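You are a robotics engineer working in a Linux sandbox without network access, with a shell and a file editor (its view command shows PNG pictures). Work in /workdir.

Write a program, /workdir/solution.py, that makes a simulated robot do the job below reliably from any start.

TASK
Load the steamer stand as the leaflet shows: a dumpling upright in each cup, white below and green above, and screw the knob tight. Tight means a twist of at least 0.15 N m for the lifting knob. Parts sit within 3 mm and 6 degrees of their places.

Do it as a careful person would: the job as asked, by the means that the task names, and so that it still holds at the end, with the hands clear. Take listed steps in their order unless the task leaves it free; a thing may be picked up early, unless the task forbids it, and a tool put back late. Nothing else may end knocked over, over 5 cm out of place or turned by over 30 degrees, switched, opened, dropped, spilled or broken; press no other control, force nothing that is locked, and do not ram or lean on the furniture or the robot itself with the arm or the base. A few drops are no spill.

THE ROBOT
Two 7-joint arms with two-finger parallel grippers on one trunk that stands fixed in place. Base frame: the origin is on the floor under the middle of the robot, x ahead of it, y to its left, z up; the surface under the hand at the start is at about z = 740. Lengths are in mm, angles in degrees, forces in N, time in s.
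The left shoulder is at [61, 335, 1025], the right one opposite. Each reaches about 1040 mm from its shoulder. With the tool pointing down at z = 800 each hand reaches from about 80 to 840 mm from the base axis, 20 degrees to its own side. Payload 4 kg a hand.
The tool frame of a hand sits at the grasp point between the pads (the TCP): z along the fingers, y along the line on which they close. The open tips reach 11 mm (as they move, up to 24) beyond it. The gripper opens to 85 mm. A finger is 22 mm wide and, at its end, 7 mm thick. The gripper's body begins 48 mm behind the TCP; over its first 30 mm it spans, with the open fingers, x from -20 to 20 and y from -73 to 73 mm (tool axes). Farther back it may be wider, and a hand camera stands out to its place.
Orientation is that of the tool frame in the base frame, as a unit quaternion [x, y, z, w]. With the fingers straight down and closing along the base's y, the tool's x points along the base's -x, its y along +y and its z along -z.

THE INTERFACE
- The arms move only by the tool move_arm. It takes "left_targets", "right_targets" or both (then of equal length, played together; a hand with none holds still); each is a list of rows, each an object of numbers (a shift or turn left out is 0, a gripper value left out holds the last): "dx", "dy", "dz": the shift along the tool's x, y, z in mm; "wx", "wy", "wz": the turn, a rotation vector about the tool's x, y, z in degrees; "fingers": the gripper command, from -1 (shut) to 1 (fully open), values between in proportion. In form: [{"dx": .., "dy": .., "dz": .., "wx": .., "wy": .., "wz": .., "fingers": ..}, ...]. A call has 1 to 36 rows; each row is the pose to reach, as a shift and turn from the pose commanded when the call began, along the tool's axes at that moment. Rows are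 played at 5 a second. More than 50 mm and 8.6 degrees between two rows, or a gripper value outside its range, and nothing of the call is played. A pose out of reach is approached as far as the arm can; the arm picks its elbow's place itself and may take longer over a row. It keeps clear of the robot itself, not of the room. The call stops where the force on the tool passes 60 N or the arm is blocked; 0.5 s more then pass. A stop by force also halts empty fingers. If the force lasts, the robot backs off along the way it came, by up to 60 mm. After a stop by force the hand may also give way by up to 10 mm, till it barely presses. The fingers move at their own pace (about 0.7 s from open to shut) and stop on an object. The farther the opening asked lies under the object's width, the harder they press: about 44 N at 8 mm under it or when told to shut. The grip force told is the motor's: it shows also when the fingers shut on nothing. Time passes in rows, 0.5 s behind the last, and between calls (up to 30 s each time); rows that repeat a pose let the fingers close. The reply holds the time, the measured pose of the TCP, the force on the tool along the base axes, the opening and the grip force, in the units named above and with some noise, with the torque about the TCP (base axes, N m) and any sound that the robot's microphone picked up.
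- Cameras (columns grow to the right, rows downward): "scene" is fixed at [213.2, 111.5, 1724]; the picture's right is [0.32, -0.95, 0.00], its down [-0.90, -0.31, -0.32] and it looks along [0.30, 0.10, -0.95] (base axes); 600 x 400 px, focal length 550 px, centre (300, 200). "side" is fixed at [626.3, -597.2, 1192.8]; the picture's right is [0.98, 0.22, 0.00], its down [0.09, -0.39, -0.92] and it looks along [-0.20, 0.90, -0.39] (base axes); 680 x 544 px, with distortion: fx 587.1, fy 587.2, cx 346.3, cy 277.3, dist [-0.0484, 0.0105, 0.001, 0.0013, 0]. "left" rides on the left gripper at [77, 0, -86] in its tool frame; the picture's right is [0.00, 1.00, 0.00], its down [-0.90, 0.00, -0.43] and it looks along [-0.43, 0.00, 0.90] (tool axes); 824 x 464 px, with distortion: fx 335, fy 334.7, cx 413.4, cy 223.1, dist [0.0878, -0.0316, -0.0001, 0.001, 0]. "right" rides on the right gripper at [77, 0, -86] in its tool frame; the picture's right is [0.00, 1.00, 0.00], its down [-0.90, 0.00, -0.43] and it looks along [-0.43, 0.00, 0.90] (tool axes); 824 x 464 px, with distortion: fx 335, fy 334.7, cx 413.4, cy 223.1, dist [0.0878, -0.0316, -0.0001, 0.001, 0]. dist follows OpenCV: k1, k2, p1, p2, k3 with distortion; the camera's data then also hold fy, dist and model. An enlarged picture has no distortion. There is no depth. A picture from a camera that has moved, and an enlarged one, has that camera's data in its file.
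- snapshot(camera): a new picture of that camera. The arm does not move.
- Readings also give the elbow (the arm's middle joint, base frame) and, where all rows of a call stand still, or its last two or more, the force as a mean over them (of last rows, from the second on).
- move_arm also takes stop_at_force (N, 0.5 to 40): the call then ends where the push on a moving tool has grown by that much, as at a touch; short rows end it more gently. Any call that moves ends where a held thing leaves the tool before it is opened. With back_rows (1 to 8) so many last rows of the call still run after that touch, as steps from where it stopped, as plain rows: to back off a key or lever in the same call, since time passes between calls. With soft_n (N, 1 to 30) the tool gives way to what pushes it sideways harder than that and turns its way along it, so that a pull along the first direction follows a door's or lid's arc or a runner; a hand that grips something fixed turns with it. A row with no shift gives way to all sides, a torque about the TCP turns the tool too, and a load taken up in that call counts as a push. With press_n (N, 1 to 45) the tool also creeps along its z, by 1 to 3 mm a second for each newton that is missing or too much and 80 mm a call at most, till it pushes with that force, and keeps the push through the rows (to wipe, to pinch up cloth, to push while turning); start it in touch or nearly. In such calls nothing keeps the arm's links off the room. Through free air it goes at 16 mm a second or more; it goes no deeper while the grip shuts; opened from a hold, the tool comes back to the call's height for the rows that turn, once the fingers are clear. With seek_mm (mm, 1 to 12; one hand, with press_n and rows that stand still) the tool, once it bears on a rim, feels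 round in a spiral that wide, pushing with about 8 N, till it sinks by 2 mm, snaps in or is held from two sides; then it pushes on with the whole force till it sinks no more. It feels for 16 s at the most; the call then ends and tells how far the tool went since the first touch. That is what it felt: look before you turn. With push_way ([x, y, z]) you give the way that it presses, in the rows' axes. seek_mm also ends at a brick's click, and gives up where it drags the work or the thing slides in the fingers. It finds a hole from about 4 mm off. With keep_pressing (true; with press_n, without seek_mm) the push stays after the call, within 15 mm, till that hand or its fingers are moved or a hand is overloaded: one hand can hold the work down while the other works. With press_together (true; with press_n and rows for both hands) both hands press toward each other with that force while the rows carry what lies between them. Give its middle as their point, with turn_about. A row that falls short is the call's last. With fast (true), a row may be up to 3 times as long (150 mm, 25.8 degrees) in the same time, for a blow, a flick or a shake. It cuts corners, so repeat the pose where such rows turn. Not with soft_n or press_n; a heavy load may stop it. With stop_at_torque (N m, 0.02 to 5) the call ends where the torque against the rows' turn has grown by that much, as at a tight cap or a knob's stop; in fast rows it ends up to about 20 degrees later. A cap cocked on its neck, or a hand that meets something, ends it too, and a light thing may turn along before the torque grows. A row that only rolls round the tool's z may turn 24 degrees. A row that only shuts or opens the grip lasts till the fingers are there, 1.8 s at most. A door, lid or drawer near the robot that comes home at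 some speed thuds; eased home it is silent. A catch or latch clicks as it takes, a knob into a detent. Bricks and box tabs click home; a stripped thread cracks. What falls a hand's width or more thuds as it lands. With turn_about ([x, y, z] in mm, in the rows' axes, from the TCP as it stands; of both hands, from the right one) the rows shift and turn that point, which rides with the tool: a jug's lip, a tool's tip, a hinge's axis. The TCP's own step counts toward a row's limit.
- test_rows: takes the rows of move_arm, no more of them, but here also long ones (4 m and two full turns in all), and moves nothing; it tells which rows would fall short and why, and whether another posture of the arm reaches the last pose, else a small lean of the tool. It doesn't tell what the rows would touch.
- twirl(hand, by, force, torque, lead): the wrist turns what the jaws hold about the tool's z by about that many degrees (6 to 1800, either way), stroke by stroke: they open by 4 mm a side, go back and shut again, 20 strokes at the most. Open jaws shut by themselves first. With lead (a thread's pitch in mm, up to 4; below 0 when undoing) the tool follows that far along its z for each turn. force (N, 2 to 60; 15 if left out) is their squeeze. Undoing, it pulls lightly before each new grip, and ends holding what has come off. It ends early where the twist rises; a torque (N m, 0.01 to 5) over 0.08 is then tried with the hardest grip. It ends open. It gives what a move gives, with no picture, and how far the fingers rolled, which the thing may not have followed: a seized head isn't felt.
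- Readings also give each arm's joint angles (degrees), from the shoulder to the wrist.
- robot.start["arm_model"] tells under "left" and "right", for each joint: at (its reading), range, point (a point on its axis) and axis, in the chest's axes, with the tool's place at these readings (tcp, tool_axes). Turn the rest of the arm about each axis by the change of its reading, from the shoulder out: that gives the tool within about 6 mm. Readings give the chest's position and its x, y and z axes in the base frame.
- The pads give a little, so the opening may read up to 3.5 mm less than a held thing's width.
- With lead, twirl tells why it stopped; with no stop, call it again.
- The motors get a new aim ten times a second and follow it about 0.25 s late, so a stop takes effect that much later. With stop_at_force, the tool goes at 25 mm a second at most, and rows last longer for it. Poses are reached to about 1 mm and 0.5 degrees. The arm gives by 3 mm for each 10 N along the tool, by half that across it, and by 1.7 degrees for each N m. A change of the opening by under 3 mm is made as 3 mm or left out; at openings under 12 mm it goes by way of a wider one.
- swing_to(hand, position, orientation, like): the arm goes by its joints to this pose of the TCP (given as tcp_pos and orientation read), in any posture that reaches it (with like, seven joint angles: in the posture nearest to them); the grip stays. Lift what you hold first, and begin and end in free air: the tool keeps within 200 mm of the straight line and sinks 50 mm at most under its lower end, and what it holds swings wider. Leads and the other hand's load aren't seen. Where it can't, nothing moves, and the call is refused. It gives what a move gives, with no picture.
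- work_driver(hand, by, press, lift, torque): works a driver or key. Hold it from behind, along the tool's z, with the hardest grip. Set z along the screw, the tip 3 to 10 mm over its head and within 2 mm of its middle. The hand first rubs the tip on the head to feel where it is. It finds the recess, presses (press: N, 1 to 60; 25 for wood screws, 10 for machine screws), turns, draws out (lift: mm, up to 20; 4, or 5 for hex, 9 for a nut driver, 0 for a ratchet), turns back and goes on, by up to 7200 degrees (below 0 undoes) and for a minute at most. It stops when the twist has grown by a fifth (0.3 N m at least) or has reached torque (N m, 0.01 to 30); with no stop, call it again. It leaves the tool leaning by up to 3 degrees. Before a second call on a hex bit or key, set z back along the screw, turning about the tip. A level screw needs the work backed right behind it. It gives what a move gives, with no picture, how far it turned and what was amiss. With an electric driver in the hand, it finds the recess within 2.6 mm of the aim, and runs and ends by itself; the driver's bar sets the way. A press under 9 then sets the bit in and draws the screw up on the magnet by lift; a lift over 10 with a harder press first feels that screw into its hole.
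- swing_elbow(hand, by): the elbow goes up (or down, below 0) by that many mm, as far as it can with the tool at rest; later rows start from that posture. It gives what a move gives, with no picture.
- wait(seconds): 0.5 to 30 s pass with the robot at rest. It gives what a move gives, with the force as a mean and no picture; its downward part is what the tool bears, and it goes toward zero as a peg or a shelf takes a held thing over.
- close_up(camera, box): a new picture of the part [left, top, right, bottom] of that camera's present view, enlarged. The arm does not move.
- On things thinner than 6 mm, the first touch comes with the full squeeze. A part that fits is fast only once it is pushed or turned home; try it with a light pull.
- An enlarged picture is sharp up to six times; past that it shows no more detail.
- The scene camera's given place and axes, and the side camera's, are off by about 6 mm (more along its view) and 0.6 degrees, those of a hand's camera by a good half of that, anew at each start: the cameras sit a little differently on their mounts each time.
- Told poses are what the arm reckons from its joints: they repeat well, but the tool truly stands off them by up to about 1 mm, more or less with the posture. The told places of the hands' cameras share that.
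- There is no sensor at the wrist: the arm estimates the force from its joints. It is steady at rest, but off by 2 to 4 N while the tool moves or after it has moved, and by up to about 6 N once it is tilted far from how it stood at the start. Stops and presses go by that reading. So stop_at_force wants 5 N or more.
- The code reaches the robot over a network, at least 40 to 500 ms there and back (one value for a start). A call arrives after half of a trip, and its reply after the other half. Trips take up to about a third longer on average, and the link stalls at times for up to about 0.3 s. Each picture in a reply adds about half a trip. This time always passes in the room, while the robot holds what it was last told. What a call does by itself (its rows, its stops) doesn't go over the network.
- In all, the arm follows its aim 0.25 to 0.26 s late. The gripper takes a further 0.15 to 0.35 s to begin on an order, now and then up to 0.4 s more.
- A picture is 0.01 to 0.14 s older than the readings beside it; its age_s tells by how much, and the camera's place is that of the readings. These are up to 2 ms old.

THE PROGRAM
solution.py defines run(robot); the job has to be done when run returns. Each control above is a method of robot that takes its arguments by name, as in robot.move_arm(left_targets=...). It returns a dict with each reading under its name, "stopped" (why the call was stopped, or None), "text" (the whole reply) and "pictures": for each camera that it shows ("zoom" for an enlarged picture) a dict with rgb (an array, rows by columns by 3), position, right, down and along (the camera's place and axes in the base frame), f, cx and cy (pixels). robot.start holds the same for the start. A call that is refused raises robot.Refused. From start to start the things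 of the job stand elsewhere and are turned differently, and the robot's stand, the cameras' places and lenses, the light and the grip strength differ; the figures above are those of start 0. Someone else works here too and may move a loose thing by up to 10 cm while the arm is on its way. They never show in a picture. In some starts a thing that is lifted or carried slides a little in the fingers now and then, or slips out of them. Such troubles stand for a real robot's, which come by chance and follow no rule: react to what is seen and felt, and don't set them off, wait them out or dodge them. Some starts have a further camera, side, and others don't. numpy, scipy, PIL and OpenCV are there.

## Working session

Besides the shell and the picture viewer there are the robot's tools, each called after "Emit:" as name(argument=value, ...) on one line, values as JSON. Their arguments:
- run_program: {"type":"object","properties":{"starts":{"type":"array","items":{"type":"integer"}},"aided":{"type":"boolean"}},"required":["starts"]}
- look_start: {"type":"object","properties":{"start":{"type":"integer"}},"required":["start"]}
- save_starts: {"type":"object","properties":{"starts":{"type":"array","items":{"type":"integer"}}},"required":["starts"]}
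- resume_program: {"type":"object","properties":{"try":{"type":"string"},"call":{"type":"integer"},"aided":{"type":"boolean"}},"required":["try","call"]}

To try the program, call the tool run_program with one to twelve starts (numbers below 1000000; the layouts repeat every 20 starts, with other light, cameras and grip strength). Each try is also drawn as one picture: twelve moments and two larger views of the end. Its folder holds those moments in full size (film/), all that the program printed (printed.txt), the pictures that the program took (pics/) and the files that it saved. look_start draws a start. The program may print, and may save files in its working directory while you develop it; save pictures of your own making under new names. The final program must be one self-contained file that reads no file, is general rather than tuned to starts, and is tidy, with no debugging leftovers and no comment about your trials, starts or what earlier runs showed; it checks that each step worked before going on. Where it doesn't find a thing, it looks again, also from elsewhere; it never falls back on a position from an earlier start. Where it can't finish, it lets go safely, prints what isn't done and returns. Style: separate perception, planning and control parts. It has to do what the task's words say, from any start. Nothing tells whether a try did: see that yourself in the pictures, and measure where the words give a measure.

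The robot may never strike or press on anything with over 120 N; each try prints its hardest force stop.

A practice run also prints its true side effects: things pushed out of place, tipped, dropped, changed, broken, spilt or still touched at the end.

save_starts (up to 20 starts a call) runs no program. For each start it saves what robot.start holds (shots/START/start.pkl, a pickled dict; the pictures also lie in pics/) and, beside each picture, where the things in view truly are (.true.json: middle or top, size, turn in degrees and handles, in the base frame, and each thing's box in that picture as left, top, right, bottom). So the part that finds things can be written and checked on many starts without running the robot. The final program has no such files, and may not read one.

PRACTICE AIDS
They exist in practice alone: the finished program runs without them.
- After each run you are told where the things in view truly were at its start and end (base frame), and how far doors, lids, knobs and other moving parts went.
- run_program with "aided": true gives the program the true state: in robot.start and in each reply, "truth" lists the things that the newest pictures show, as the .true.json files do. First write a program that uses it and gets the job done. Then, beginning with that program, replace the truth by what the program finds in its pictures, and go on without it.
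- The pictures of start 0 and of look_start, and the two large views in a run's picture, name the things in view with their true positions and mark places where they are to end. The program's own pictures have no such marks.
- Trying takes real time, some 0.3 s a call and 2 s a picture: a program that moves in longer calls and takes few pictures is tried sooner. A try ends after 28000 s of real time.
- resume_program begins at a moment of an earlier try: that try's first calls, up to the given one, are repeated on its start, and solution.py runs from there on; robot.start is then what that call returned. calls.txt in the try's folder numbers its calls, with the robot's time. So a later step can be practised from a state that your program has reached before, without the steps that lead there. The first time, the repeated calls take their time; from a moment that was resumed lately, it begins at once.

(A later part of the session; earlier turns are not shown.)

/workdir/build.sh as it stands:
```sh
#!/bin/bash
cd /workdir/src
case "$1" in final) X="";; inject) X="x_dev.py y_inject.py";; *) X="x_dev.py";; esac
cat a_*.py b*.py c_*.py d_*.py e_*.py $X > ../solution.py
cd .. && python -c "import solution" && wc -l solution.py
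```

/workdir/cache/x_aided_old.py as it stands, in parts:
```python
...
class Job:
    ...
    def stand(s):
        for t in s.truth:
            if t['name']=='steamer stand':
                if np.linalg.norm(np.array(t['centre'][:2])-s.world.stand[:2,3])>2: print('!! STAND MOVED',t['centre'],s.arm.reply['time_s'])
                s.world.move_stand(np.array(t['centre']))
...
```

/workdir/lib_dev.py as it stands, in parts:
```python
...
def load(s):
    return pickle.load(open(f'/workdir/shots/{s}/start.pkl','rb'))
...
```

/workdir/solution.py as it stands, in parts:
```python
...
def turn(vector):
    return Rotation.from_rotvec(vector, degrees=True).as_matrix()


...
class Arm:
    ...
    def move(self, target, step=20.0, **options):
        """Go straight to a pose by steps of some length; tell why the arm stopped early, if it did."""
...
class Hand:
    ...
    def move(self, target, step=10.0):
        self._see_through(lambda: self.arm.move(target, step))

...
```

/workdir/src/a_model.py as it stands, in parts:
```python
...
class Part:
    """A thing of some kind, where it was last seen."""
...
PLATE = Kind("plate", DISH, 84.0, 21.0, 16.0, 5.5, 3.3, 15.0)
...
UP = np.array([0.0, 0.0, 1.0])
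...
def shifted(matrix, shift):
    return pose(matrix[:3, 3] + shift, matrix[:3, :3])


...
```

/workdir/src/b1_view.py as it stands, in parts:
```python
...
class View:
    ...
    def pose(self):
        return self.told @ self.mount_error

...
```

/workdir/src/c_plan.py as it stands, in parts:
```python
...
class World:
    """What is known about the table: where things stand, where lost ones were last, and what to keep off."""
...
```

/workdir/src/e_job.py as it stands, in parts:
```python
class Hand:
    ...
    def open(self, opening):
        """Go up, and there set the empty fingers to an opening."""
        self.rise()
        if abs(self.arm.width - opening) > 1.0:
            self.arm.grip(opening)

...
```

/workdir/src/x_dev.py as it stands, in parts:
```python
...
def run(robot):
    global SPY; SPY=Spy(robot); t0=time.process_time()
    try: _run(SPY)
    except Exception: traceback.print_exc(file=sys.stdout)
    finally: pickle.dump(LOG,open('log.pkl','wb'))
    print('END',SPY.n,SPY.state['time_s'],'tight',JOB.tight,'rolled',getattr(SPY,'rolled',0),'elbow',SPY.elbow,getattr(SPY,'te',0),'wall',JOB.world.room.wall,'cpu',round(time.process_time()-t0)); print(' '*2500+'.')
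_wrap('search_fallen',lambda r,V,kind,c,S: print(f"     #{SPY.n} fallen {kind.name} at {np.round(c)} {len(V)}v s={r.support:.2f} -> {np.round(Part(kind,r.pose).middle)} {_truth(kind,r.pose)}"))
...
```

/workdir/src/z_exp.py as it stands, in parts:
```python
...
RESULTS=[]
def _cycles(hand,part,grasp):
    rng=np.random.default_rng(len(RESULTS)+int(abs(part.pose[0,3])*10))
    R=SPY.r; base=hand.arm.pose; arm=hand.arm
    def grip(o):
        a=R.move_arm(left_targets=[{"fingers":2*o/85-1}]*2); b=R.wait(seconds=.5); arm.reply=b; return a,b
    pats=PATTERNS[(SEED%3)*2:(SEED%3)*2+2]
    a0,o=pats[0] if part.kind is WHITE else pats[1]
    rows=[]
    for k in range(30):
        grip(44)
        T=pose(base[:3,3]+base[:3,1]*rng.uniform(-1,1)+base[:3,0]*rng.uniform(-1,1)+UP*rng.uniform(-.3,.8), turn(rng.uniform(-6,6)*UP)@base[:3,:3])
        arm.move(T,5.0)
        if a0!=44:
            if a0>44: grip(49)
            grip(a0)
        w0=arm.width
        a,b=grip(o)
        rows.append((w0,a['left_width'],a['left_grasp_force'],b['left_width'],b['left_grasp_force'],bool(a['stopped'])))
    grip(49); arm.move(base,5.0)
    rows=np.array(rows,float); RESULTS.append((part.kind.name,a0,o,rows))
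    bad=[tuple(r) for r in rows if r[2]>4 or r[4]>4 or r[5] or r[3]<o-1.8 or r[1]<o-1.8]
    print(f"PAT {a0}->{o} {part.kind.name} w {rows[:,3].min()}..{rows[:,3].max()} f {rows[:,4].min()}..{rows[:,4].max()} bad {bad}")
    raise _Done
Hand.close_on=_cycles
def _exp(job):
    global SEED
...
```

```bash
cd /workdir && sed -n '/^class World/,/^class Planner/p' src/c_plan.py | head -130; cat >> src/z_exp.py <<'EOF'
World.place_for=lambda s,kind: s.stand.pose[:3,3]+np.array([34,34,35.0])
World.top_plate=property(lambda s: Part(PLATE,shifted(s.stand.pose,33*UP)))
EOF
sed -i "s/; print(' '\*2500+'.')//" src/x_dev.py; grep -n "END" src/x_dev.py | cut -c1-300
```

```text
class World:
    """What is known about the table: where things stand, where lost ones were last, and what to keep off."""

    def __init__(self, room):
        self.room, self.table = room, NOMINAL_TABLE
        self.stand, self.loose, self.fitted, self.traces = None, [], [], []
        self.boards, self.pegs = [], []

    def furnish(self, stand, loose):
        """Note the things as they are laid out; those that are raised stand on boards, the steel ones on pegs."""
        self.stand, self.loose = stand, loose
        raised = [part for part in loose if part.pose[2, 3] > self.table + BOARD_HEIGHT / 2]
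        self.boards = [part.pose[:2, 3] for part in raised]
        self.pegs = [part.pose[:2, 3] for part in raised if part.kind not in DUMPLINGS]
        self.room.explain([stand, *loose])

    @property
    def remaining(self):
        """The kinds of the parts that are still to be fitted, in their order."""
        kinds = list(STEPS)
        for part in self.fitted:
            kinds.remove(part.kind)
        return kinds

    @property
    def top_plate(self):
        return next((part for part in reversed(self.fitted) if part.kind is PLATE), None)

    @property
    def post_top(self):
        return self.table + POST_HEIGHT

    @property
    def stack_top(self):
        """The point on the post up to which sleeves and plates are stacked."""
        stack = sum(HUB_HEIGHT if part.kind is PLATE else part.kind.height
                    for part in self.fitted if part.kind in (PLATE, *SLEEVES))
        return self.stand.pose[:3, 3] + (STAND.height + stack) * UP

    @property
    def cups(self):
        return carry(self.top_plate.pose, CUPS) if self.top_plate else np.zeros((0, 3))

    def in_cup(self, cup):
        return next((part for part in self.fitted if np.linalg.norm(part.pose[:3, 3] - cup) < 15.0), None)

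    def place_for(self, kind):
        """Where the next part, of a given kind, is to stand."""
        if kind in DUMPLINGS:
            return next(cup for cup in self.cups if self.in_cup(cup) is None)
        return self.stack_top + THREAD_LENGTH * (kind is KNOB) * UP

    def floor_under(self, part):
        """The height that fingers meet beside a part."""
        lowest = max(part.surface[:, 2].min(), self.table)
        floors = [other.pose[2, 3] + FLOOR_HEIGHT for other in [*self.loose, *self.fitted]
                  if other.kind is PLATE and apart(other.pose, part.pose) < RIM_RADIUS]
        return max([lowest] + [floor for floor in floors if floor < lowest + FLOOR_HEIGHT + 2.0])

    def move_stand(self, motion):
        for part in [self.stand, *self.fitted]:
            part.pose = motion @ part.pose

    def lose(self, part, *more_poses):
        """Count a part as lost, last known at its pose and then at any further ones."""
        (self.loose if part in self.loose else self.fitted).remove(part)
        self.traces += [Part(part.kind, where) for where in (part.pose, *more_poses)]

    def obstacles(self, but=None):
        """Upright rings (x, y, inner radius, outer radius, bottom, top) round the post and all things but one."""
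        rings = [(*self.stand.pose[:2, 3], 0.0, POST_RADIUS, self.table, self.post_top)]
        rings += [(*peg, 0.0, POST_RADIUS, self.table, self.table + PEG_HEIGHT) for peg in self.pegs]
        rings += [(*spot, 0.0, 25.0, self.table, self.table + CLUTTER_HEIGHT) for spot in self.room.clutter]
        for part in [self.stand, *self.loose, *self.fitted]:
            if part is not but:
                kind, (x, y, z) = part.kind, part.middle
                lean = math.sin(math.radians(tilt(part.pose)))
                radius = kind.radius + lean * max(kind.height / 2 - kind.radius / 2, 0.0)
                half = kind.height / 2 * abs(part.pose[2, 2]) + lean * kind.radius
                inner, bottom = (RIM_RADIUS - 1.5, z - half + 5.0) if kind is PLATE else (0.0, z - half)
                rings.append((x, y, inner, radius, bottom, z + half))
        return np.array(rings)


def ring_gap(points, rings, overhangs=False):
    """How far points keep from rings; unless overhangs are allowed for, each ring reaches down to the table."""
    low, high = points.min(0), points.max(0)
    rings = rings[np.all(np.maximum(low[:2] - rings[:, :2], rings[:, :2] - high[:2]) < rings[:, 3:4] + 20.0, axis=1)]
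    _, _, inner, outer, bottom, top = rings.T
    radial = np.linalg.norm(points[:, None, :2] - rings[:, :2], axis=2)
    open_middle = (inner > 0) & (low[2] > bottom - 2.0)
    across = np.maximum(radial - outer, np.where(open_middle, inner - radial, -99.0))
    above = np.maximum(points[:, 2:] - top, bottom - points[:, 2:] if overhangs else -99.0)
    outside = np.hypot(np.maximum(across, 0), np.maximum(above, 0))
    return (outside + np.minimum(np.maximum(across, above), 0)).min(initial=99.0)


@functools.lru_cache(maxsize=None)
def hand_points(opening):
    """Points on the hand's surface, in the tool frame; densest at the fingertips."""
    clouds = []
    for box in hand_boxes(opening):
        step = 5.0 if box[2][1] > -20 else 9.0 if box[2][1] > -90 else 15.0 if box[2][1] > -150 else 30.0
        axes = [np.linspace(a, b, math.ceil((b - a) / step) + 1) for a, b in box]
        cloud = np.stack(np.meshgrid(*axes), -1).reshape(-1, 3)
        clouds.append(cloud[np.any((cloud == cloud.min(0)) | (cloud == cloud.max(0)), axis=1)])
    return np.vstack(clouds)


@functools.lru_cache(maxsize=None)
def headroom(opening, pitch):
    """How high over a floor the TCP has to stay: the fingertips keep just clear, the rest well clear."""
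    points = hand_points(opening)
    return float((np.where(points[:, 2] > -20.0, 1.5, 8.0) - carry(tool_pose((0, 0, 0), 0.0, pitch), points)[:, 2]).max())


def cheapest(options):
    """The choice of the least cost among (cost, choice) pairs."""
    return min(options, key=lambda option: option[0])[1]


class Planner:
58:    print('END',SPY.n,SPY.state['time_s'],'tight',JOB.tight,'rolled',getattr(SPY,'rolled',0),'elbow',SPY.elbow,getattr(SPY,'te',0),'wall',JOB.world.room.wall,'cpu',round(time.process_time()-t0))
```

```bash
cd /workdir && sed -i "s/round(time.process_time()-t0))$/round(time.process_time()-t0)); print(' '*2500+'.')/" src/x_dev.py && tail -c 0 src/x_dev.py && grep -c 2500 src/x_dev.py && ./build.sh && cat src/z_exp.py >> solution.py && python -c "import solution"
```

```text
1
2208 solution.py
```

Emit:
run_program(starts=[50], aided=true)

```text
start 50: the program ran to its end; ended at 1870 s after 1549 calls; force stops 0; side effects: st white broken; st white broken; picture: runs/042_start50/film.png
truly, at the start (base frame, mm): steamer stand middle [435.0, 165.0, 793.0], turned -90.0 degrees; short sleeve middle [297.0, 269.0, 758.0], turned -96.0 degrees; steamer plate middle [327.0, 425.0, 751.0], turned 70.0 degrees; white potato dumpling middle [484.0, 439.0, 763.0], turned -90.0 degrees; white potato dumpling middle [484.0, 383.0, 763.0], turned -53.0 degrees; white potato dumpling middle [484.0, 327.0, 763.0], turned -16.0 degrees; white potato dumpling middle [484.0, 271.0, 763.0], turned 21.0 degrees; long sleeve middle [291.0, 212.0, 765.0], turned -96.0 degrees; steamer plate middle [329.0, -62.0, 751.0], turned -101.0 degrees; green potato dumpling middle [484.0, 59.0, 763.0], turned -90.0 degrees; green potato dumpling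 middle [484.0, 3.0, 763.0], turned -53.0 degrees; green potato dumpling middle [484.0, -53.0, 763.0], turned -16.0 degrees; green potato dumpling middle [484.0, -109.0, 763.0], turned 21.0 degrees; lifting knob middle [284.0, 154.0, 773.0], turned -96.0 degrees; white dumpling board middle [484.0, 355.0, 744.0], turned -90.0 degrees; green dumpling board middle [484.0, -25.0, 744.0], turned -90.0 degrees
truly, at the end (base frame, mm): steamer stand middle [435.0, 165.0, 793.0], turned -90.0 degrees; short sleeve middle [297.0, 269.0, 758.0], turned -96.0 degrees; steamer plate middle [327.0, 425.0, 751.0], turned 70.0 degrees; white potato dumpling middle [484.0, 440.0, 763.0], turned -88.0 degrees; white potato dumpling middle [484.0, 383.0, 763.0], turned -48.0 degrees; white potato dumpling middle [484.0, 327.0, 763.0], turned -17.0 degrees; white potato dumpling middle [483.0, 271.0, 763.0], turned 13.0 degrees; long sleeve middle [291.0, 212.0, 765.0], turned -96.0 degrees; steamer plate middle [329.0, -62.0, 751.0], turned -101.0 degrees; green potato dumpling middle [484.0, 59.0, 763.0], turned -92.0 degrees; green potato dumpling middle [483.0, 3.0, 763.0], turned -46.0 degrees; green potato dumpling middle [485.0, -53.0, 763.0], turned -16.0 degrees; green potato dumpling middle [484.0, -110.0, 763.0], turned 17.0 degrees; lifting knob middle [284.0, 154.0, 773.0], turned -96.0 degrees; green dumpling board middle [484.0, -25.0, 744.0], turned -90.0 degrees; steamer stand leaflet middle [637.0, 170.0, 873.0], turned -89.0 degrees
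                                                                                                                                                                                                                                                                                                                                                                                                                                                                                                                                                                                                                                                                                                                                                                                                                                                                                                                                                                                                                                                                                                                                                                                                                                                                                                                                                                                                                                                                                                                                                                                                                                                                                                                                                                                                                                                                                                                                                                                                                                                                                                                                                                                                                                                                                                                                                                                                                                                                                                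                                                                                                  .
```

```bash
cd /workdir; grep -E "PAT|skip|END|Error|Trace" runs/042_start50/printed.txt | cut -c1-600
```

```text
PAT 44->35.4 white dumpling w 35.2..36.0 f 0.0..1.8 bad [(np.float64(43.6), np.float64(35.2), np.float64(0.1), np.float64(35.6), np.float64(0.6), np.float64(1.0))]
PAT 44->35.4 white dumpling w 34.8..36.0 f 0.0..1.3 bad [(np.float64(44.8), np.float64(36.0), np.float64(0.0), np.float64(36.0), np.float64(0.1), np.float64(1.0))]
PAT 44->35.4 white dumpling w 34.4..36.0 f 0.0..3.1 bad [(np.float64(44.4), np.float64(35.2), np.float64(0.0), np.float64(35.6), np.float64(0.4), np.float64(1.0))]
PAT 44->35.4 white dumpling w 34.0..36.4 f 0.2..2.3 bad [(np.float64(44.8), np.float64(35.6), np.float64(0.0), np.float64(36.0), np.float64(1.3), np.float64(1.0))]
PAT 39.6->36.2 green dumpling w 35.6..37.2 f 0.0..3.5 bad [(np.float64(39.6), np.float64(34.4), np.float64(4.8), np.float64(36.9), np.float64(1.3), np.float64(0.0)), (np.float64(39.6), np.float64(35.2), np.float64(10.0), np.float64(36.9), np.float64(3.5), np.float64(0.0)), (np.float64(39.6), np.float64(30.0), np.float64(10.7), np.float64(36.4), np.float64(1.0), np.float64(0.0))]
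PAT 39.6->36.2 green dumpling w 35.2..36.9 f 0.0..2.6 bad [(np.float64(39.6), np.float64(30.8), np.float64(17.1), np.float64(36.9), np.float64(0.2), np.float64(0.0))]
PAT 39.6->36.2 green dumpling w 36.4..36.4 f 0.0..0.1 bad [(np.float64(39.6), np.float64(34.4), np.float64(20.0), np.float64(36.4), np.float64(0.0), np.float64(0.0))]
PAT 39.6->36.2 green dumpling w 34.8..37.2 f 0.1..2.5 bad [(np.float64(39.6), np.float64(32.0), np.float64(20.7), np.float64(36.9), np.float64(0.1), np.float64(0.0))]
END 333 1870.1 tight False rolled 0 elbow 405.0 0 wall 510.0 cpu 22
```

```bash
cd /workdir && ls runs/042_start50; python - <<'EOF'
import pickle,numpy as np
R=pickle.load(open('runs/042_start50/res.pkl','rb'))
for n,a,o,r in R:
    print(n,a,o); print('  ',' '.join(f"{x[0]:.1f}>{x[1]:.1f}/{x[2]:.1f}>{x[3]:.1f}/{x[4]:.1f}{'S' if x[5] else ''}" for x in r))
EOF
sed -n 40,75p runs/042_start50/calls.txt | cut -c1-200
```

```text
calls.txt
film
film.png
log.pkl
pics
printed.txt
res.pkl
solution.py
white dumpling 44 35.4
   44.4>36.0/1.4>36.0/1.8 43.6>35.2/0.1>35.6/0.6S 44.4>35.2/0.1>35.2/0.1 44.4>35.2/0.2>35.2/0.1 44.4>35.6/0.6>35.6/0.8 44.4>35.6/0.0>35.6/0.1 44.4>35.6/0.0>35.6/0.2 44.4>36.0/0.6>35.6/0.9 44.8>35.6/0.0>35.6/0.1 44.8>35.6/0.1>35.6/0.0 44.8>35.6/0.0>35.6/0.0 44.8>35.6/0.0>35.6/0.1 44.8>35.6/0.2>35.6/0.1 43.6>36.0/0.5>36.0/0.4 43.6>35.6/0.0>35.6/0.0 43.6>35.6/0.2>35.6/0.0 43.6>35.6/0.0>35.6/0.0 43.6>35.6/0.1>35.6/0.0 43.6>35.6/0.0>35.6/0.1 43.6>35.6/0.1>35.6/0.2 43.6>35.6/0.1>35.6/0.1 43.6>35.6/0.0>35.6/0.1 43.6>35.6/0.2>35.6/0.0 44.0>36.0/0.0>36.0/0.0 44.0>36.0/0.0>36.0/0.1 44.0>36.0/0.2>36.0/0.1 44.0>36.0/0.0>36.0/0.1 44.0>36.0/0.0>36.0/0.1 44.0>36.0/0.1>36.0/0.1 44.0>36.0/0.0>36.0/0.1
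white dumpling 44 35.4
   44.0>34.8/1.4>34.8/1.2 44.8>36.0/0.0>36.0/0.1S 44.0>36.0/0.7>36.0/0.3 44.0>35.2/0.3>35.2/1.3 44.4>35.6/0.2>35.6/0.5 44.4>35.6/0.9>35.6/1.3 43.6>36.0/0.7>36.0/0.7 44.0>36.0/0.4>36.0/0.4 44.0>35.2/0.5>35.2/0.9 44.0>35.6/0.9>35.6/0.8 44.4>35.6/0.5>35.6/1.1 44.4>36.0/0.8>36.0/0.7 43.6>35.6/0.1>35.6/0.0 43.6>35.6/0.0>35.6/0.1 43.6>36.0/0.1>36.0/0.7 44.0>36.0/0.1>36.0/0.1 44.0>36.0/0.0>36.0/0.0 44.0>36.0/0.5>36.0/0.3 44.0>35.2/0.3>35.2/1.1 44.0>35.6/0.8>35.6/1.0 44.4>35.6/0.8>35.6/0.2 44.4>35.6/0.4>35.6/0.4 44.8>36.0/0.7>36.0/0.8 44.0>36.0/0.2>36.0/0.1 44.0>36.0/0.6>36.0/0.3 44.0>35.2/1.2>35.2/0.6 44.4>35.6/1.3>35.6/0.8 44.4>35.6/1.4>35.6/1.1 44.8>35.6/0.6>35.6/0.2 43.6>36.0/0.4>36.0/0.8
white dumpling 44 35.4
   43.6>34.8/2.5>34.8/2.7 44.4>34.4/3.1>34.4/3.1 44.0>35.6/1.7>35.6/1.8 44.4>36.0/1.7>36.0/1.3 43.6>34.8/3.2>34.8/3.0 44.4>36.0/1.8>36.0/2.0 43.6>34.4/3.6>34.4/2.8 44.0>36.0/2.2>36.0/2.1 44.4>34.0/3.1>34.4/3.1 44.0>35.2/2.7>35.2/2.5 44.0>35.6/2.0>35.6/2.3 44.0>36.0/1.4>36.0/2.0 44.8>34.0/3.0>34.4/2.6 44.0>35.6/1.6>35.6/1.6 44.4>36.0/2.4>36.0/1.7 44.0>35.6/1.8>35.6/1.5 44.0>36.0/2.3>36.0/1.7 44.8>34.4/2.5>34.8/2.7 44.4>36.0/1.7>36.0/1.9 43.6>34.4/3.5>34.4/3.1 44.0>35.6/1.8>36.0/1.6 44.8>34.4/2.5>34.4/2.9 44.0>36.0/2.0>35.6/1.8 44.4>35.2/0.0>35.6/0.4S 44.4>35.6/0.1>35.6/0.0 44.4>35.6/0.5>35.6/0.3 44.8>35.6/0.2>35.6/0.0 44.8>35.6/0.2>35.6/0.6 43.6>35.6/0.1>35.6/0.9 43.6>35.6/0.1>35.6/0.0
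white dumpling 44 35.4
   43.6>34.8/1.5>34.8/2.0 44.4>36.0/1.1>36.0/0.8 44.0>35.2/1.7>35.2/2.1 44.0>35.2/1.9>35.6/1.1 44.4>35.6/1.1>35.6/1.8 44.8>34.0/2.4>34.0/2.3 44.0>35.2/1.7>35.2/1.8 44.0>35.6/1.5>35.6/1.5 44.4>36.0/1.5>36.0/1.3 44.0>34.8/2.4>34.8/1.9 44.8>35.6/0.0>36.0/1.3S 43.6>36.0/0.8>36.0/0.7 44.0>36.0/1.2>36.0/0.8 44.0>35.6/0.9>35.6/1.0 44.4>35.6/0.7>35.6/1.0 44.4>36.0/1.1>36.0/0.8 43.6>36.0/1.8>36.0/0.7 44.0>36.4/0.4>36.4/1.1 44.0>35.6/1.1>35.6/0.7 44.4>35.6/0.7>35.6/0.5 44.4>36.0/0.8>36.0/1.0 43.6>36.0/0.4>36.0/0.7 44.0>36.4/0.7>36.4/0.9 44.0>35.6/1.0>35.6/1.0 44.4>35.6/0.6>35.6/0.5 44.4>35.6/0.7>35.6/0.9 43.6>34.4/1.6>34.4/1.8 44.0>35.2/0.5>35.6/0.9 44.4>35.6/0.9>35.6/0.8 44.4>36.0/0.6>36.0/0.2
green dumpling 39.6 36.2
   39.6>35.6/1.6>35.6/1.3 39.6>34.4/4.8>36.9/1.3 39.6>35.6/1.8>35.6/1.8 39.6>35.2/10.0>36.9/3.5 39.6>30.0/10.7>36.4/1.0 39.6>36.9/0.4>36.9/0.3 39.6>36.9/0.5>36.9/0.6 39.6>36.9/0.4>36.9/0.8 40.0>36.0/0.7>36.4/0.7 40.0>36.4/0.5>36.4/0.7 39.2>36.4/0.6>36.4/0.8 39.2>36.4/0.9>36.4/0.6 39.6>36.9/0.7>36.9/0.7 39.6>36.9/0.3>36.9/0.4 39.6>37.2/0.3>36.9/0.3 40.0>36.0/1.0>36.0/0.2 40.0>36.4/0.9>36.4/0.6 39.2>36.4/0.4>36.4/0.4 39.2>36.4/0.3>36.4/0.5 39.6>36.9/0.7>36.9/0.5 39.6>36.9/0.5>36.9/0.2 39.6>36.9/0.7>37.2/0.0 40.0>36.0/0.5>36.4/0.9 40.0>36.4/0.3>36.4/0.7 39.2>36.4/0.0>36.4/0.9 39.2>36.4/0.7>36.9/0.5 39.6>36.9/0.6>36.9/1.0 39.6>36.9/0.8>36.9/0.4 39.6>37.2/0.8>36.9/0.9 40.0>36.0/1.1>36.4/0.7
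green dumpling 39.6 36.2
   40.0>36.4/0.9>36.4/0.9 39.2>36.9/1.1>36.9/0.7 39.6>35.2/2.8>35.2/1.2 40.0>36.4/1.1>36.4/1.4 39.2>36.9/0.8>36.9/0.6 39.6>35.2/1.3>35.2/2.6 40.0>36.4/0.6>36.4/0.5 40.0>36.4/0.5>36.4/1.6 39.6>30.8/17.1>36.9/0.2 39.6>36.9/0.1>36.9/0.0 39.6>36.9/0.0>36.9/0.1 39.6>36.9/0.0>36.9/0.0 39.6>36.9/0.0>36.9/0.0 39.6>36.9/0.0>36.9/0.0 39.6>36.9/0.6>36.9/0.1 39.6>36.9/0.0>36.9/0.1 39.6>36.9/0.1>36.9/0.6 39.6>36.9/0.0>36.9/0.1 39.6>36.9/0.1>36.9/0.1 39.6>36.9/0.0>36.9/0.1 39.6>36.9/0.1>36.9/0.0 39.6>36.9/0.1>36.9/0.1 39.6>36.9/0.0>36.9/0.0 39.6>36.9/0.0>36.9/0.0 39.6>36.9/0.0>36.9/0.1 39.6>36.9/0.0>36.9/0.0 39.6>36.9/0.1>36.9/0.1 39.6>36.9/0.1>36.9/0.0 39.6>36.9/0.0>36.9/0.1 39.6>36.9/0.1>36.9/0.1
green dumpling 39.6 36.2
   39.6>34.4/20.0>36.4/0.0 39.6>36.4/0.0>36.4/0.1 39.6>36.4/0.1>36.4/0.0 39.6>36.4/0.0>36.4/0.1 39.6>36.4/0.1>36.4/0.1 39.6>36.4/0.0>36.4/0.0 39.6>36.4/0.1>36.4/0.1 39.6>36.4/0.1>36.4/0.1 39.6>36.4/0.2>36.4/0.1 39.6>36.4/0.1>36.4/0.0 39.6>36.4/0.1>36.4/0.1 39.6>36.4/0.1>36.4/0.0 39.6>36.4/0.0>36.4/0.0 39.6>36.4/0.0>36.4/0.0 39.6>36.4/0.0>36.4/0.1 39.6>36.4/0.0>36.4/0.0 39.6>36.4/0.0>36.4/0.0 39.6>36.4/0.1>36.4/0.0 39.6>36.4/0.1>36.4/0.1 39.6>36.4/0.0>36.4/0.1 39.6>36.4/0.1>36.4/0.0 39.6>36.4/0.0>36.4/0.1 39.6>36.4/0.0>36.4/0.1 39.6>36.4/0.0>36.4/0.0 39.2>36.4/0.0>36.4/0.1 39.2>36.4/0.1>36.4/0.1 39.2>36.4/0.0>36.4/0.1 39.2>36.4/0.0>36.4/0.1 39.2>36.4/0.1>36.4/0.0 39.2>36.4/0.0>36.4/0.0
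green dumpling 39.6 36.2
   39.2>36.9/0.1>36.9/0.8 39.6>35.2/2.4>34.8/1.8 39.6>34.8/1.2>34.8/1.1 39.6>34.8/2.0>34.8/2.1 40.0>36.0/0.7>36.0/1.2 40.0>36.4/0.7>36.4/1.0 39.2>36.9/0.9>36.9/1.0 39.6>34.8/2.1>34.8/1.6 39.6>37.2/0.8>37.2/0.8 40.0>36.4/0.9>36.4/1.3 40.0>36.4/0.8>36.9/1.3 39.6>34.8/1.6>34.8/2.5 39.6>35.6/1.2>35.6/1.3 39.6>36.9/1.4>36.9/1.2 39.6>35.2/2.6>35.2/2.2 40.0>36.9/1.4>36.4/0.6 39.2>36.9/1.8>36.9/1.0 39.6>35.2/1.6>35.2/1.2 40.0>36.9/1.6>36.9/1.0 39.6>32.0/20.7>36.9/0.1 39.6>36.9/0.4>36.9/0.7 40.0>36.0/1.1>36.4/0.7 40.0>36.4/0.9>36.4/0.5 39.2>36.9/1.3>36.9/1.5 39.6>36.9/0.8>36.9/1.2 39.6>37.2/0.7>36.9/0.9 40.0>36.0/1.1>36.0/0.9 40.0>36.4/0.8>36.4/0.5 39.2>36.9/0.6>36.4/0.8 39.6>36.9/1.4>36.9/0.5
40 86.5 s move_arm
41 87.5 s wait
42 88.5 s move_arm
43 90.5 s move_arm
44 91.5 s wait
45 92.7 s move_arm
46 93.8 s wait
47 95.2 s move_arm
48 96.5 s move_arm
49 97.6 s wait
50 98.9 s move_arm
51 100.0 s wait
52 100.9 s move_arm
53 102.1 s move_arm
54 103.2 s wait
55 104.7 s move_arm
56 105.8 s wait
57 106.8 s move_arm
58 108.1 s move_arm
59 109.2 s wait
60 110.5 s move_arm
61 111.6 s wait
62 112.5 s move_arm
63 113.9 s move_arm
64 114.9 s wait
65 116.1 s move_arm
66 117.1 s wait
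67 118.1 s move_arm
68 119.5 s move_arm
69 120.5 s wait
70 121.9 s move_arm
71 122.9 s wait
72 123.9 s move_arm
73 125.2 s move_arm
74 126.3 s wait
75 127.6 s move_arm
```

```bash
cd /workdir && for d in runs/032_*; do echo -n "$d: "; grep -E "held (white|green)" $d/printed.txt | sed -E 's/.*w=([0-9.]+) f=([0-9.]+).*/\1\/\2/' | tr '\n' ' '; echo; done
```

```text
runs/032_start40: 36.5/1.5 36.5/0.7 36.9/1.4 36.9/0.0 35.5/2.1 35.5/1.6 35.9/1.5 35.9/1.8 36.5/1.3 36.5/1.6 35.9/1.3 35.9/0.7 37.2/1.1 37.2/1.4 37.2/1.2 36.5/1.3 36.5/1.1 
runs/032_start41: 36.4/0.9 36.4/1.6 36.8/0.2 36.8/1.0 37.2/0.4 37.2/0.2 37.2/1.0 36.8/1.4 36.8/1.2 36.4/0.9 36.4/0.8 36.8/1.1 36.8/0.8 36.0/0.5 36.0/1.7 36.4/1.2 36.4/0.2 
runs/032_start42: 36.4/0.5 36.4/1.3 36.7/0.6 36.7/1.2 36.4/1.6 36.4/1.4 36.7/1.0 36.7/1.0 36.4/1.4 36.4/1.3 36.7/1.6 36.7/0.8 34.9/1.6 34.9/2.0 36.7/0.8 36.7/0.2 36.7/0.4 
runs/032_start43: 36.4/1.1 36.4/1.1 36.8/0.8 36.8/0.7 35.6/1.5 35.6/1.6 36.4/1.6 36.4/0.8 36.4/1.1 36.4/1.5 36.8/0.8 36.8/1.3 36.4/0.9 36.4/1.2 36.4/0.7 36.8/1.4 36.8/1.1 
runs/032_start44: 36.4/1.5 36.4/1.1 36.4/1.0 36.4/1.1 35.2/2.3 35.2/2.2 35.6/0.9 35.6/0.7 36.4/1.0 36.4/1.5 36.8/0.8 36.8/1.0 35.6/1.8 35.6/1.9 36.0/1.4 36.0/1.6 
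runs/032_start45: 36.3/0.7 36.3/0.7 36.7/0.6 36.7/0.5 36.7/1.5 36.7/1.2 37.2/0.9 37.2/0.9 36.7/0.8 36.7/1.2 37.2/0.3 37.2/0.0 36.3/1.0 36.3/1.1 36.7/1.0 36.7/1.1 
runs/032_start46: 36.4/0.7 36.4/1.2 36.4/1.1 36.4/0.9 35.1/1.5 35.1/2.1 36.4/0.7 36.4/1.3 36.4/1.8 36.4/0.9 36.9/0.9 36.9/0.9 34.8/1.3 34.8/1.7 35.6/1.5 35.6/1.9 
runs/032_start47: 36.4/0.9 36.4/1.2 36.8/0.8 36.8/0.8 36.4/1.7 36.4/1.4 36.4/1.5 36.4/0.7 36.4/1.0 36.4/1.4 36.4/0.8 36.8/1.0 36.8/1.0 36.8/1.2 35.5/1.6 35.5/1.9 36.4/0.8 36.4/1.3 
runs/032_start48: 36.4/1.3 36.4/1.0 36.7/0.9 36.7/0.4 36.7/0.9 36.7/1.2 36.7/0.8 36.7/1.5 36.7/0.8 36.7/1.5 36.7/1.3 36.4/1.2 36.4/0.9 36.0/0.5 36.0/1.0 36.4/1.8 36.4/1.3 
runs/032_start49: 36.8/1.0 36.8/1.5 36.8/0.9 36.8/1.3 36.4/1.0 36.4/0.9 36.4/0.2 36.8/0.9 36.8/1.2 36.8/1.6 36.8/1.5 36.8/0.5 36.8/1.2 36.4/1.2 36.4/1.3 36.4/0.7 36.8/1.0 36.8/0.9 
runs/032_start50: 36.4/1.0 36.4/1.0 36.4/1.2 36.4/1.0 34.0/1.2 34.0/1.9 35.6/1.7 35.6/2.0 36.4/1.1 36.4/0.8 36.4/1.0 36.4/1.3 36.9/0.9 36.9/0.5 35.6/0.6 35.6/0.6 
runs/032_start51: 36.5/1.5 36.5/1.7 36.5/0.7 36.5/0.8 36.8/0.9 36.8/0.7 36.8/0.2 36.8/0.7 36.8/0.5 36.5/1.5 36.5/1.4 36.8/1.3 36.8/1.2 36.8/1.8 35.2/1.8 35.2/2.2 36.0/2.6 36.0/2.0 
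```

```bash
cd /workdir && python - <<'EOF'
s=open('src/z_exp.py').read()
a=s.index('def _cycles'); b=s.index('Hand.close_on=_cycles')
s=s[:a]+'''def _cycles(hand,part,grasp):
    rng=np.random.default_rng(len(RESULTS)+int(abs(part.pose[0,3])*10))
    R=SPY.r; base=hand.arm.pose; arm=hand.arm
    def grip(o,wait=True):
        a=R.move_arm(left_targets=[{"fingers":2*o/85-1}]*2); b=R.wait(seconds=.5) if wait else a; arm.reply=b; return a,b
    def jitter(): return pose(base[:3,3]+base[:3,1]*rng.uniform(-.8,.8)+base[:3,0]*rng.uniform(-1,1)+UP*rng.uniform(-.3,.8), turn(rng.uniform(-6,6)*UP)@base[:3,:3])
    mode=('short','long','short','wedge')[len(RESULTS)%4]; rows=[]
    if mode=='wedge':
        for o in (37.0,36.2,35.4):
            for k in range(5):
                grip(46,False); T=jitter(); arm.move(shifted(T,12*UP),10.0); grip(o); w0=arm.width; st=arm.move(T,4.0)
                a=arm.reply; b=R.wait(seconds=.5); arm.reply=b
                tr=R.snapshot(camera='left')['truth']; t=min(tr,key=lambda t:np.linalg.norm(np.array(t['centre'])-part.middle))
                rows.append((o,w0,a['left_width'],a['left_grasp_force'],b['left_width'],b['left_grasp_force'],bool(st),t['tilt'],b['left_contact_force'][2]))
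    else:
        for o in (38.2,37.7,37.2,36.7):
            for k in range(10):
                grip(44.5,False); arm.move(jitter(),5.0)
                if mode=='short': grip(o+3.4,False)
                w0=arm.width; a,b=grip(o)
                rows.append((o,w0,a['left_width'],a['left_grasp_force'],b['left_width'],b['left_grasp_force'],bool(a['stopped']),0,0))
    grip(49); arm.move(base,5.0)
    RESULTS.append((part.kind.name,mode,np.array(rows,float)))
    raise _Done
'''+s[b:]
open('src/z_exp.py','w').write(s)
EOF
./build.sh && cat src/z_exp.py >> solution.py && python -c "import solution"
cat > t40.py <<'EOF'
import pickle,numpy as np,glob,sys,collections
S=collections.defaultdict(list)
for f in sorted(glob.glob(f'runs/{sys.argv[1]}_*/res.pkl')):
    for i,(n,m,r) in enumerate(pickle.load(open(f,'rb'))):
        for x in r: S[m,x[0]].append([*x,int(f.split('start')[1].split('/')[0]),i])
for k in sorted(S):
    r=np.array(S[k]); odd=r[(r[:,3]>4)|(r[:,5]>4)|(r[:,6]>0)|(np.abs(r[:,2]-r[:,4])>.9)]
    w,c=np.unique(np.round((r[:,4]-k[1])/.5)*.5,return_counts=True)
    print(k,len(r),'w-o',dict(zip(w.tolist(),c.tolist())),'f %.2f sd %.2f'%(r[:,[3,5]].mean(),r[:,[3,5]].mean(1).std()),'low',int((r[:,[3,5]].mean(1)<.2).sum()),'tilt',r[:,7].max(),'Fz',np.round([r[:,8].min(),r[:,8].max()],1))
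    for x in odd: print('      odd',x[1:7].tolist(),x[9:].astype(int).tolist())
EOF
```

```text
2208 solution.py
```

Emit:
run_program(starts=[40,44,47,50,51], aided=true)

```text
start 40: the program ran to its end; ended at 1865 s after 1444 calls; force stops 0; side effects: none; picture: runs/043_start40/film.png
truly, at the start (base frame, mm): steamer stand middle [522.0, 164.0, 793.0], turned -86.0 degrees; short sleeve middle [408.0, 216.0, 758.0], turned -101.0 degrees; steamer plate middle [427.0, 378.0, 751.0], turned -93.0 degrees; white potato dumpling middle [581.0, 454.0, 763.0], turned -92.0 degrees; white potato dumpling middle [580.0, 398.0, 763.0], turned -55.0 degrees; white potato dumpling middle [578.0, 342.0, 763.0], turned -18.0 degrees; white potato dumpling middle [576.0, 286.0, 763.0], turned 19.0 degrees; long sleeve middle [396.0, 159.0, 765.0], turned -101.0 degrees; steamer plate middle [425.0, -53.0, 751.0], turned -93.0 degrees; green potato dumpling middle [584.0, 59.0, 763.0], turned -90.0 degrees; green potato dumpling middle [584.0, 3.0, 763.0], turned -53.0 degrees; green potato dumpling middle [584.0, -53.0, 763.0], turned -16.0 degrees; green potato dumpling middle [584.0, -109.0, 763.0], turned 21.0 degrees; lifting knob middle [385.0, 102.0, 773.0], turned -101.0 degrees; white dumpling board middle [579.0, 370.0, 744.0], turned -92.0 degrees; peg board middle [396.0, 159.0, 750.0], turned -101.0 degrees
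truly, at the end (base frame, mm): steamer stand middle [522.0, 164.0, 793.0], turned -86.0 degrees; short sleeve middle [408.0, 216.0, 758.0], turned -101.0 degrees; steamer plate middle [427.0, 378.0, 751.0], turned -93.0 degrees; white potato dumpling middle [582.0, 454.0, 763.0], turned -98.0 degrees; white potato dumpling middle [580.0, 400.0, 763.0], turned -46.0 degrees; white potato dumpling middle [579.0, 344.0, 763.0], turned -17.0 degrees; white potato dumpling middle [577.0, 287.0, 763.0], turned 15.0 degrees; long sleeve middle [396.0, 159.0, 765.0], turned -101.0 degrees; steamer plate middle [425.0, -53.0, 751.0], turned -93.0 degrees; green potato dumpling middle [585.0, 58.0, 763.0], turned -82.0 degrees; green potato dumpling middle [588.0, -4.0, 763.0], turned -42.0 degrees; green potato dumpling middle [583.0, -53.0, 763.0], turned -19.0 degrees; green potato dumpling middle [588.0, -116.0, 763.0], turned 16.0 degrees; lifting knob middle [385.0, 102.0, 773.0], turned -101.0 degrees; green dumpling board middle [584.0, -26.0, 744.0], turned -90.0 degrees; quartered tin middle [575.0, -275.0, 764.0], turned -90.0 degrees
                                                                                                                                                                                                                                                                                                                                                                                                                                                                                                                                                                                                                                                                                                                                                                                                                                                                                                                                                                                                                                                                                                                                                                                                                                                                                         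                                                                                                                                                                                                                                                                                                                                                                                                                                                                                                                                                                                                                                                                                                                                                                                                                                                                                                                                                                                                                                                                                                                                                                                                                                                                                                         .

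start 44: the program ran to its end; ended at 1775 s after 1440 calls; force stops 0; side effects: none; picture: runs/043_start44/film.png
truly, at the start (base frame, mm): steamer stand middle [535.0, 165.0, 793.0], turned -90.0 degrees; short sleeve middle [361.0, 158.0, 758.0], turned -95.0 degrees; steamer plate middle [412.0, 390.0, 751.0], turned -103.0 degrees; white potato dumpling middle [573.0, 470.0, 763.0], turned -90.0 degrees; white potato dumpling middle [573.0, 414.0, 763.0], turned -53.0 degrees; white potato dumpling middle [573.0, 358.0, 763.0], turned -16.0 degrees; white potato dumpling middle [572.0, 302.0, 763.0], turned 21.0 degrees; long sleeve middle [356.0, 100.0, 765.0], turned -95.0 degrees; steamer plate middle [400.0, -91.0, 751.0], turned -90.0 degrees; green potato dumpling middle [585.0, 17.0, 763.0], turned -99.0 degrees; green potato dumpling middle [576.0, -39.0, 763.0], turned -62.0 degrees; green potato dumpling middle [568.0, -94.0, 763.0], turned -25.0 degrees; green potato dumpling middle [559.0, -149.0, 763.0], turned 12.0 degrees; lifting knob middle [350.0, 42.0, 773.0], turned -95.0 degrees; white dumpling board middle [573.0, 386.0, 744.0], turned -90.0 degrees; green dumpling board middle [572.0, -66.0, 744.0], turned -99.0 degrees
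truly, at the end (base frame, mm): steamer stand middle [535.0, 165.0, 793.0], turned -90.0 degrees; short sleeve middle [361.0, 158.0, 758.0], turned -95.0 degrees; steamer plate middle [412.0, 390.0, 751.0], turned -103.0 degrees; white potato dumpling middle [573.0, 468.0, 763.0], turned -90.0 degrees; white potato dumpling middle [573.0, 415.0, 763.0], turned -46.0 degrees; white potato dumpling middle [572.0, 358.0, 763.0], turned -16.0 degrees; white potato dumpling middle [572.0, 302.0, 763.0], turned 15.0 degrees; long sleeve middle [356.0, 100.0, 765.0], turned -95.0 degrees; steamer plate middle [400.0, -91.0, 751.0], turned -90.0 degrees; green potato dumpling middle [586.0, 17.0, 763.0], turned -104.0 degrees; green potato dumpling middle [580.0, -43.0, 763.0], turned -75.0 degrees; green potato dumpling middle [571.0, -98.0, 763.0], turned -11.0 degrees; green potato dumpling middle [559.0, -150.0, 763.0], turned 0.0 degrees; lifting knob middle [350.0, 42.0, 773.0], turned -95.0 degrees; green dumpling board middle [573.0, -66.0, 744.0], turned -99.0 degrees; steamer stand leaflet middle [745.0, 126.0, 873.0], turned -89.0 degrees
                                                                                                                                                                                                                                                                                                                                                                                                                                                                                                                                                                                                                                                                                                                                                                                                                                                                                                                                                                                                                                                                                                                                                                                                                                                                                    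                                                                                                                                                                                                                                                                                                                                                                                                                                                                                                                                                                                                                                                                                                                                                                                                                                                                                                                                                                                                                                                                                                                                                                                                                                                                                                              .

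start 47: the program ran to its end; ended at 2080 s after 1439 calls; force stops 0; side effects: none; picture: runs/043_start47/film.png
truly, at the start (base frame, mm): steamer stand middle [565.0, 265.0, 793.0], turned -92.0 degrees; short sleeve middle [383.0, 313.0, 758.0], turned -84.0 degrees; steamer plate middle [416.0, 451.0, 751.0], turned -92.0 degrees; white potato dumpling middle [583.0, 559.0, 763.0], turned -93.0 degrees; white potato dumpling middle [580.0, 503.0, 763.0], turned -56.0 degrees; white potato dumpling middle [577.0, 448.0, 763.0], turned -19.0 degrees; white potato dumpling middle [574.0, 392.0, 763.0], turned 18.0 degrees; long sleeve middle [389.0, 256.0, 765.0], turned -84.0 degrees; steamer plate middle [430.0, 47.0, 751.0], turned -89.0 degrees; green potato dumpling middle [587.0, 133.0, 763.0], turned -95.0 degrees; green potato dumpling middle [583.0, 77.0, 763.0], turned -58.0 degrees; green potato dumpling middle [579.0, 21.0, 763.0], turned -21.0 degrees; green potato dumpling middle [574.0, -35.0, 763.0], turned 16.0 degrees; lifting knob middle [396.0, 198.0, 773.0], turned -84.0 degrees; three well tin middle [410.0, -165.0, 764.0], turned -90.0 degrees; green dumpling board middle [581.0, 49.0, 744.0], turned -95.0 degrees
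truly, at the end (base frame, mm): steamer stand middle [565.0, 265.0, 793.0], turned -92.0 degrees; short sleeve middle [383.0, 313.0, 758.0], turned -84.0 degrees; steamer plate middle [416.0, 451.0, 751.0], turned -92.0 degrees; white potato dumpling middle [584.0, 562.0, 763.0], turned -86.0 degrees; white potato dumpling middle [581.0, 505.0, 763.0], turned -47.0 degrees; white potato dumpling middle [579.0, 448.0, 763.0], turned -18.0 degrees; white potato dumpling middle [576.0, 392.0, 763.0], turned 17.0 degrees; long sleeve middle [389.0, 256.0, 765.0], turned -84.0 degrees; steamer plate middle [430.0, 47.0, 751.0], turned -89.0 degrees; green potato dumpling middle [590.0, 130.0, 763.0], turned -104.0 degrees; green potato dumpling middle [584.0, 76.0, 763.0], turned -50.0 degrees; green potato dumpling middle [578.0, 20.0, 763.0], turned -17.0 degrees; green potato dumpling middle [575.0, -35.0, 763.0], turned 17.0 degrees; lifting knob middle [396.0, 198.0, 773.0], turned -84.0 degrees; green dumpling board middle [581.0, 49.0, 744.0], turned -95.0 degrees; steamer stand leaflet middle [746.0, 268.0, 873.0], turned -91.0 degrees
                                                                                                                                                                                                                                                                                                                                                                                                                                                                                                                                                                                                                                                                                                                                                                                                                                                                                                                                                                                                                                                                                                                                                                                                                                                                                       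                                                                                                                                                                                                                                                                                                                                                                                                                                                                                                                                                                                                                                                                                                                                                                                                                                                                                                                                                                                                                                                                                                                                                                                                                                                                                                           .

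start 50: the program ran to its end; ended at 1759 s after 1441 calls; force stops 0; side effects: none; picture: runs/043_start50/film.png
truly, at the start (base frame, mm): steamer stand middle [435.0, 165.0, 793.0], turned -90.0 degrees; short sleeve middle [297.0, 269.0, 758.0], turned -96.0 degrees; steamer plate middle [327.0, 425.0, 751.0], turned 70.0 degrees; white potato dumpling middle [484.0, 439.0, 763.0], turned -90.0 degrees; white potato dumpling middle [484.0, 383.0, 763.0], turned -53.0 degrees; white potato dumpling middle [484.0, 327.0, 763.0], turned -16.0 degrees; white potato dumpling middle [484.0, 271.0, 763.0], turned 21.0 degrees; long sleeve middle [291.0, 212.0, 765.0], turned -96.0 degrees; steamer plate middle [329.0, -62.0, 751.0], turned -101.0 degrees; green potato dumpling middle [484.0, 59.0, 763.0], turned -90.0 degrees; green potato dumpling middle [484.0, 3.0, 763.0], turned -53.0 degrees; green potato dumpling middle [484.0, -53.0, 763.0], turned -16.0 degrees; green potato dumpling middle [484.0, -109.0, 763.0], turned 21.0 degrees; lifting knob middle [284.0, 154.0, 773.0], turned -96.0 degrees; white dumpling board middle [484.0, 355.0, 744.0], turned -90.0 degrees; green dumpling board middle [484.0, -25.0, 744.0], turned -90.0 degrees
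truly, at the end (base frame, mm): steamer stand middle [435.0, 165.0, 793.0], turned -90.0 degrees; short sleeve middle [297.0, 269.0, 758.0], turned -96.0 degrees; steamer plate middle [327.0, 425.0, 751.0], turned 70.0 degrees; white potato dumpling middle [485.0, 440.0, 763.0], turned -79.0 degrees; white potato dumpling middle [484.0, 384.0, 763.0], turned -48.0 degrees; white potato dumpling middle [484.0, 328.0, 763.0], turned -14.0 degrees; white potato dumpling middle [483.0, 272.0, 763.0], turned 14.0 degrees; long sleeve middle [291.0, 212.0, 765.0], turned -96.0 degrees; steamer plate middle [329.0, -62.0, 751.0], turned -101.0 degrees; green potato dumpling middle [484.0, 57.0, 763.0], turned -89.0 degrees; green potato dumpling middle [487.0, -2.0, 763.0], turned -40.0 degrees; green potato dumpling middle [484.0, -53.0, 763.0], turned -14.0 degrees; green potato dumpling middle [485.0, -110.0, 763.0], turned 16.0 degrees; lifting knob middle [284.0, 154.0, 773.0], turned -96.0 degrees; green dumpling board middle [484.0, -25.0, 744.0], turned -90.0 degrees; steamer stand leaflet middle [637.0, 170.0, 873.0], turned -89.0 degrees
                                                                                                                                                                                                                                                                                                                                                                                                                                                                                                                                                                                                                                                                                                                                                                                                                                                                                                                                                                                                                                                                                                                                                                                                                                                                                     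                                                                                                                                                                                                                                                                                                                                                                                                                                                                                                                                                                                                                                                                                                                                                                                                                                                                                                                                                                                                                                                                                                                                                                                                                                                                                                             .

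start 51: the program ran to its end; ended at 1790 s after 1445 calls; force stops 0; side effects: none; picture: runs/043_start51/film.png
truly, at the start (base frame, mm): steamer stand middle [535.0, 165.0, 793.0], turned -90.0 degrees; short sleeve middle [415.0, 230.0, 758.0], turned -90.0 degrees; steamer plate middle [418.0, 405.0, 751.0], turned -96.0 degrees; white potato dumpling middle [584.0, 455.0, 763.0], turned -90.0 degrees; white potato dumpling middle [583.0, 399.0, 763.0], turned -53.0 degrees; white potato dumpling middle [583.0, 343.0, 763.0], turned -16.0 degrees; white potato dumpling middle [583.0, 287.0, 763.0], turned 21.0 degrees; long sleeve middle [415.0, 172.0, 765.0], turned -90.0 degrees; steamer plate middle [447.0, -75.0, 751.0], turned -99.0 degrees; green potato dumpling middle [604.0, 20.0, 763.0], turned -91.0 degrees; green potato dumpling middle [603.0, -36.0, 763.0], turned -54.0 degrees; green potato dumpling middle [602.0, -92.0, 763.0], turned -17.0 degrees; green potato dumpling middle [602.0, -148.0, 763.0], turned 20.0 degrees; lifting knob middle [416.0, 114.0, 773.0], turned -90.0 degrees; white dumpling board middle [583.0, 371.0, 744.0], turned -90.0 degrees; peg board middle [415.0, 172.0, 750.0], turned -90.0 degrees
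truly, at the end (base frame, mm): steamer stand middle [535.0, 165.0, 793.0], turned -90.0 degrees; short sleeve middle [415.0, 230.0, 758.0], turned -90.0 degrees; steamer plate middle [418.0, 405.0, 751.0], turned -96.0 degrees; white potato dumpling middle [584.0, 456.0, 763.0], turned -93.0 degrees; white potato dumpling middle [583.0, 399.0, 763.0], turned -48.0 degrees; white potato dumpling middle [582.0, 342.0, 763.0], turned -14.0 degrees; white potato dumpling middle [583.0, 287.0, 763.0], turned 18.0 degrees; long sleeve middle [415.0, 172.0, 765.0], turned -90.0 degrees; steamer plate middle [447.0, -75.0, 751.0], turned -99.0 degrees; green potato dumpling middle [613.0, 6.0, 763.0], turned -102.0 degrees; green potato dumpling middle [604.0, -37.0, 763.0], turned -44.0 degrees; green potato dumpling middle [603.0, -94.0, 763.0], turned -13.0 degrees; green potato dumpling middle [611.0, -160.0, 763.0], turned 11.0 degrees; lifting knob middle [416.0, 114.0, 773.0], turned -90.0 degrees; green dumpling board middle [604.0, -66.0, 744.0], turned -91.0 degrees; steamer stand leaflet middle [752.0, 192.0, 873.0], turned -90.0 degrees
                                                                                                                                                                                                                                                                                                                                                                                                                                                                                                                                                                                                                                                                                                                                                                                                                                                                                                                                                                                                                                                                                                                                                                                                                                                                                    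                                                                                                                                                                                                                                                                                                                                                                                                                                                                                                                                                                                                                                                                                                                                                                                                                                                                                                                                                                                                                                                                                                                                                                                                                                                                                                              .
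```

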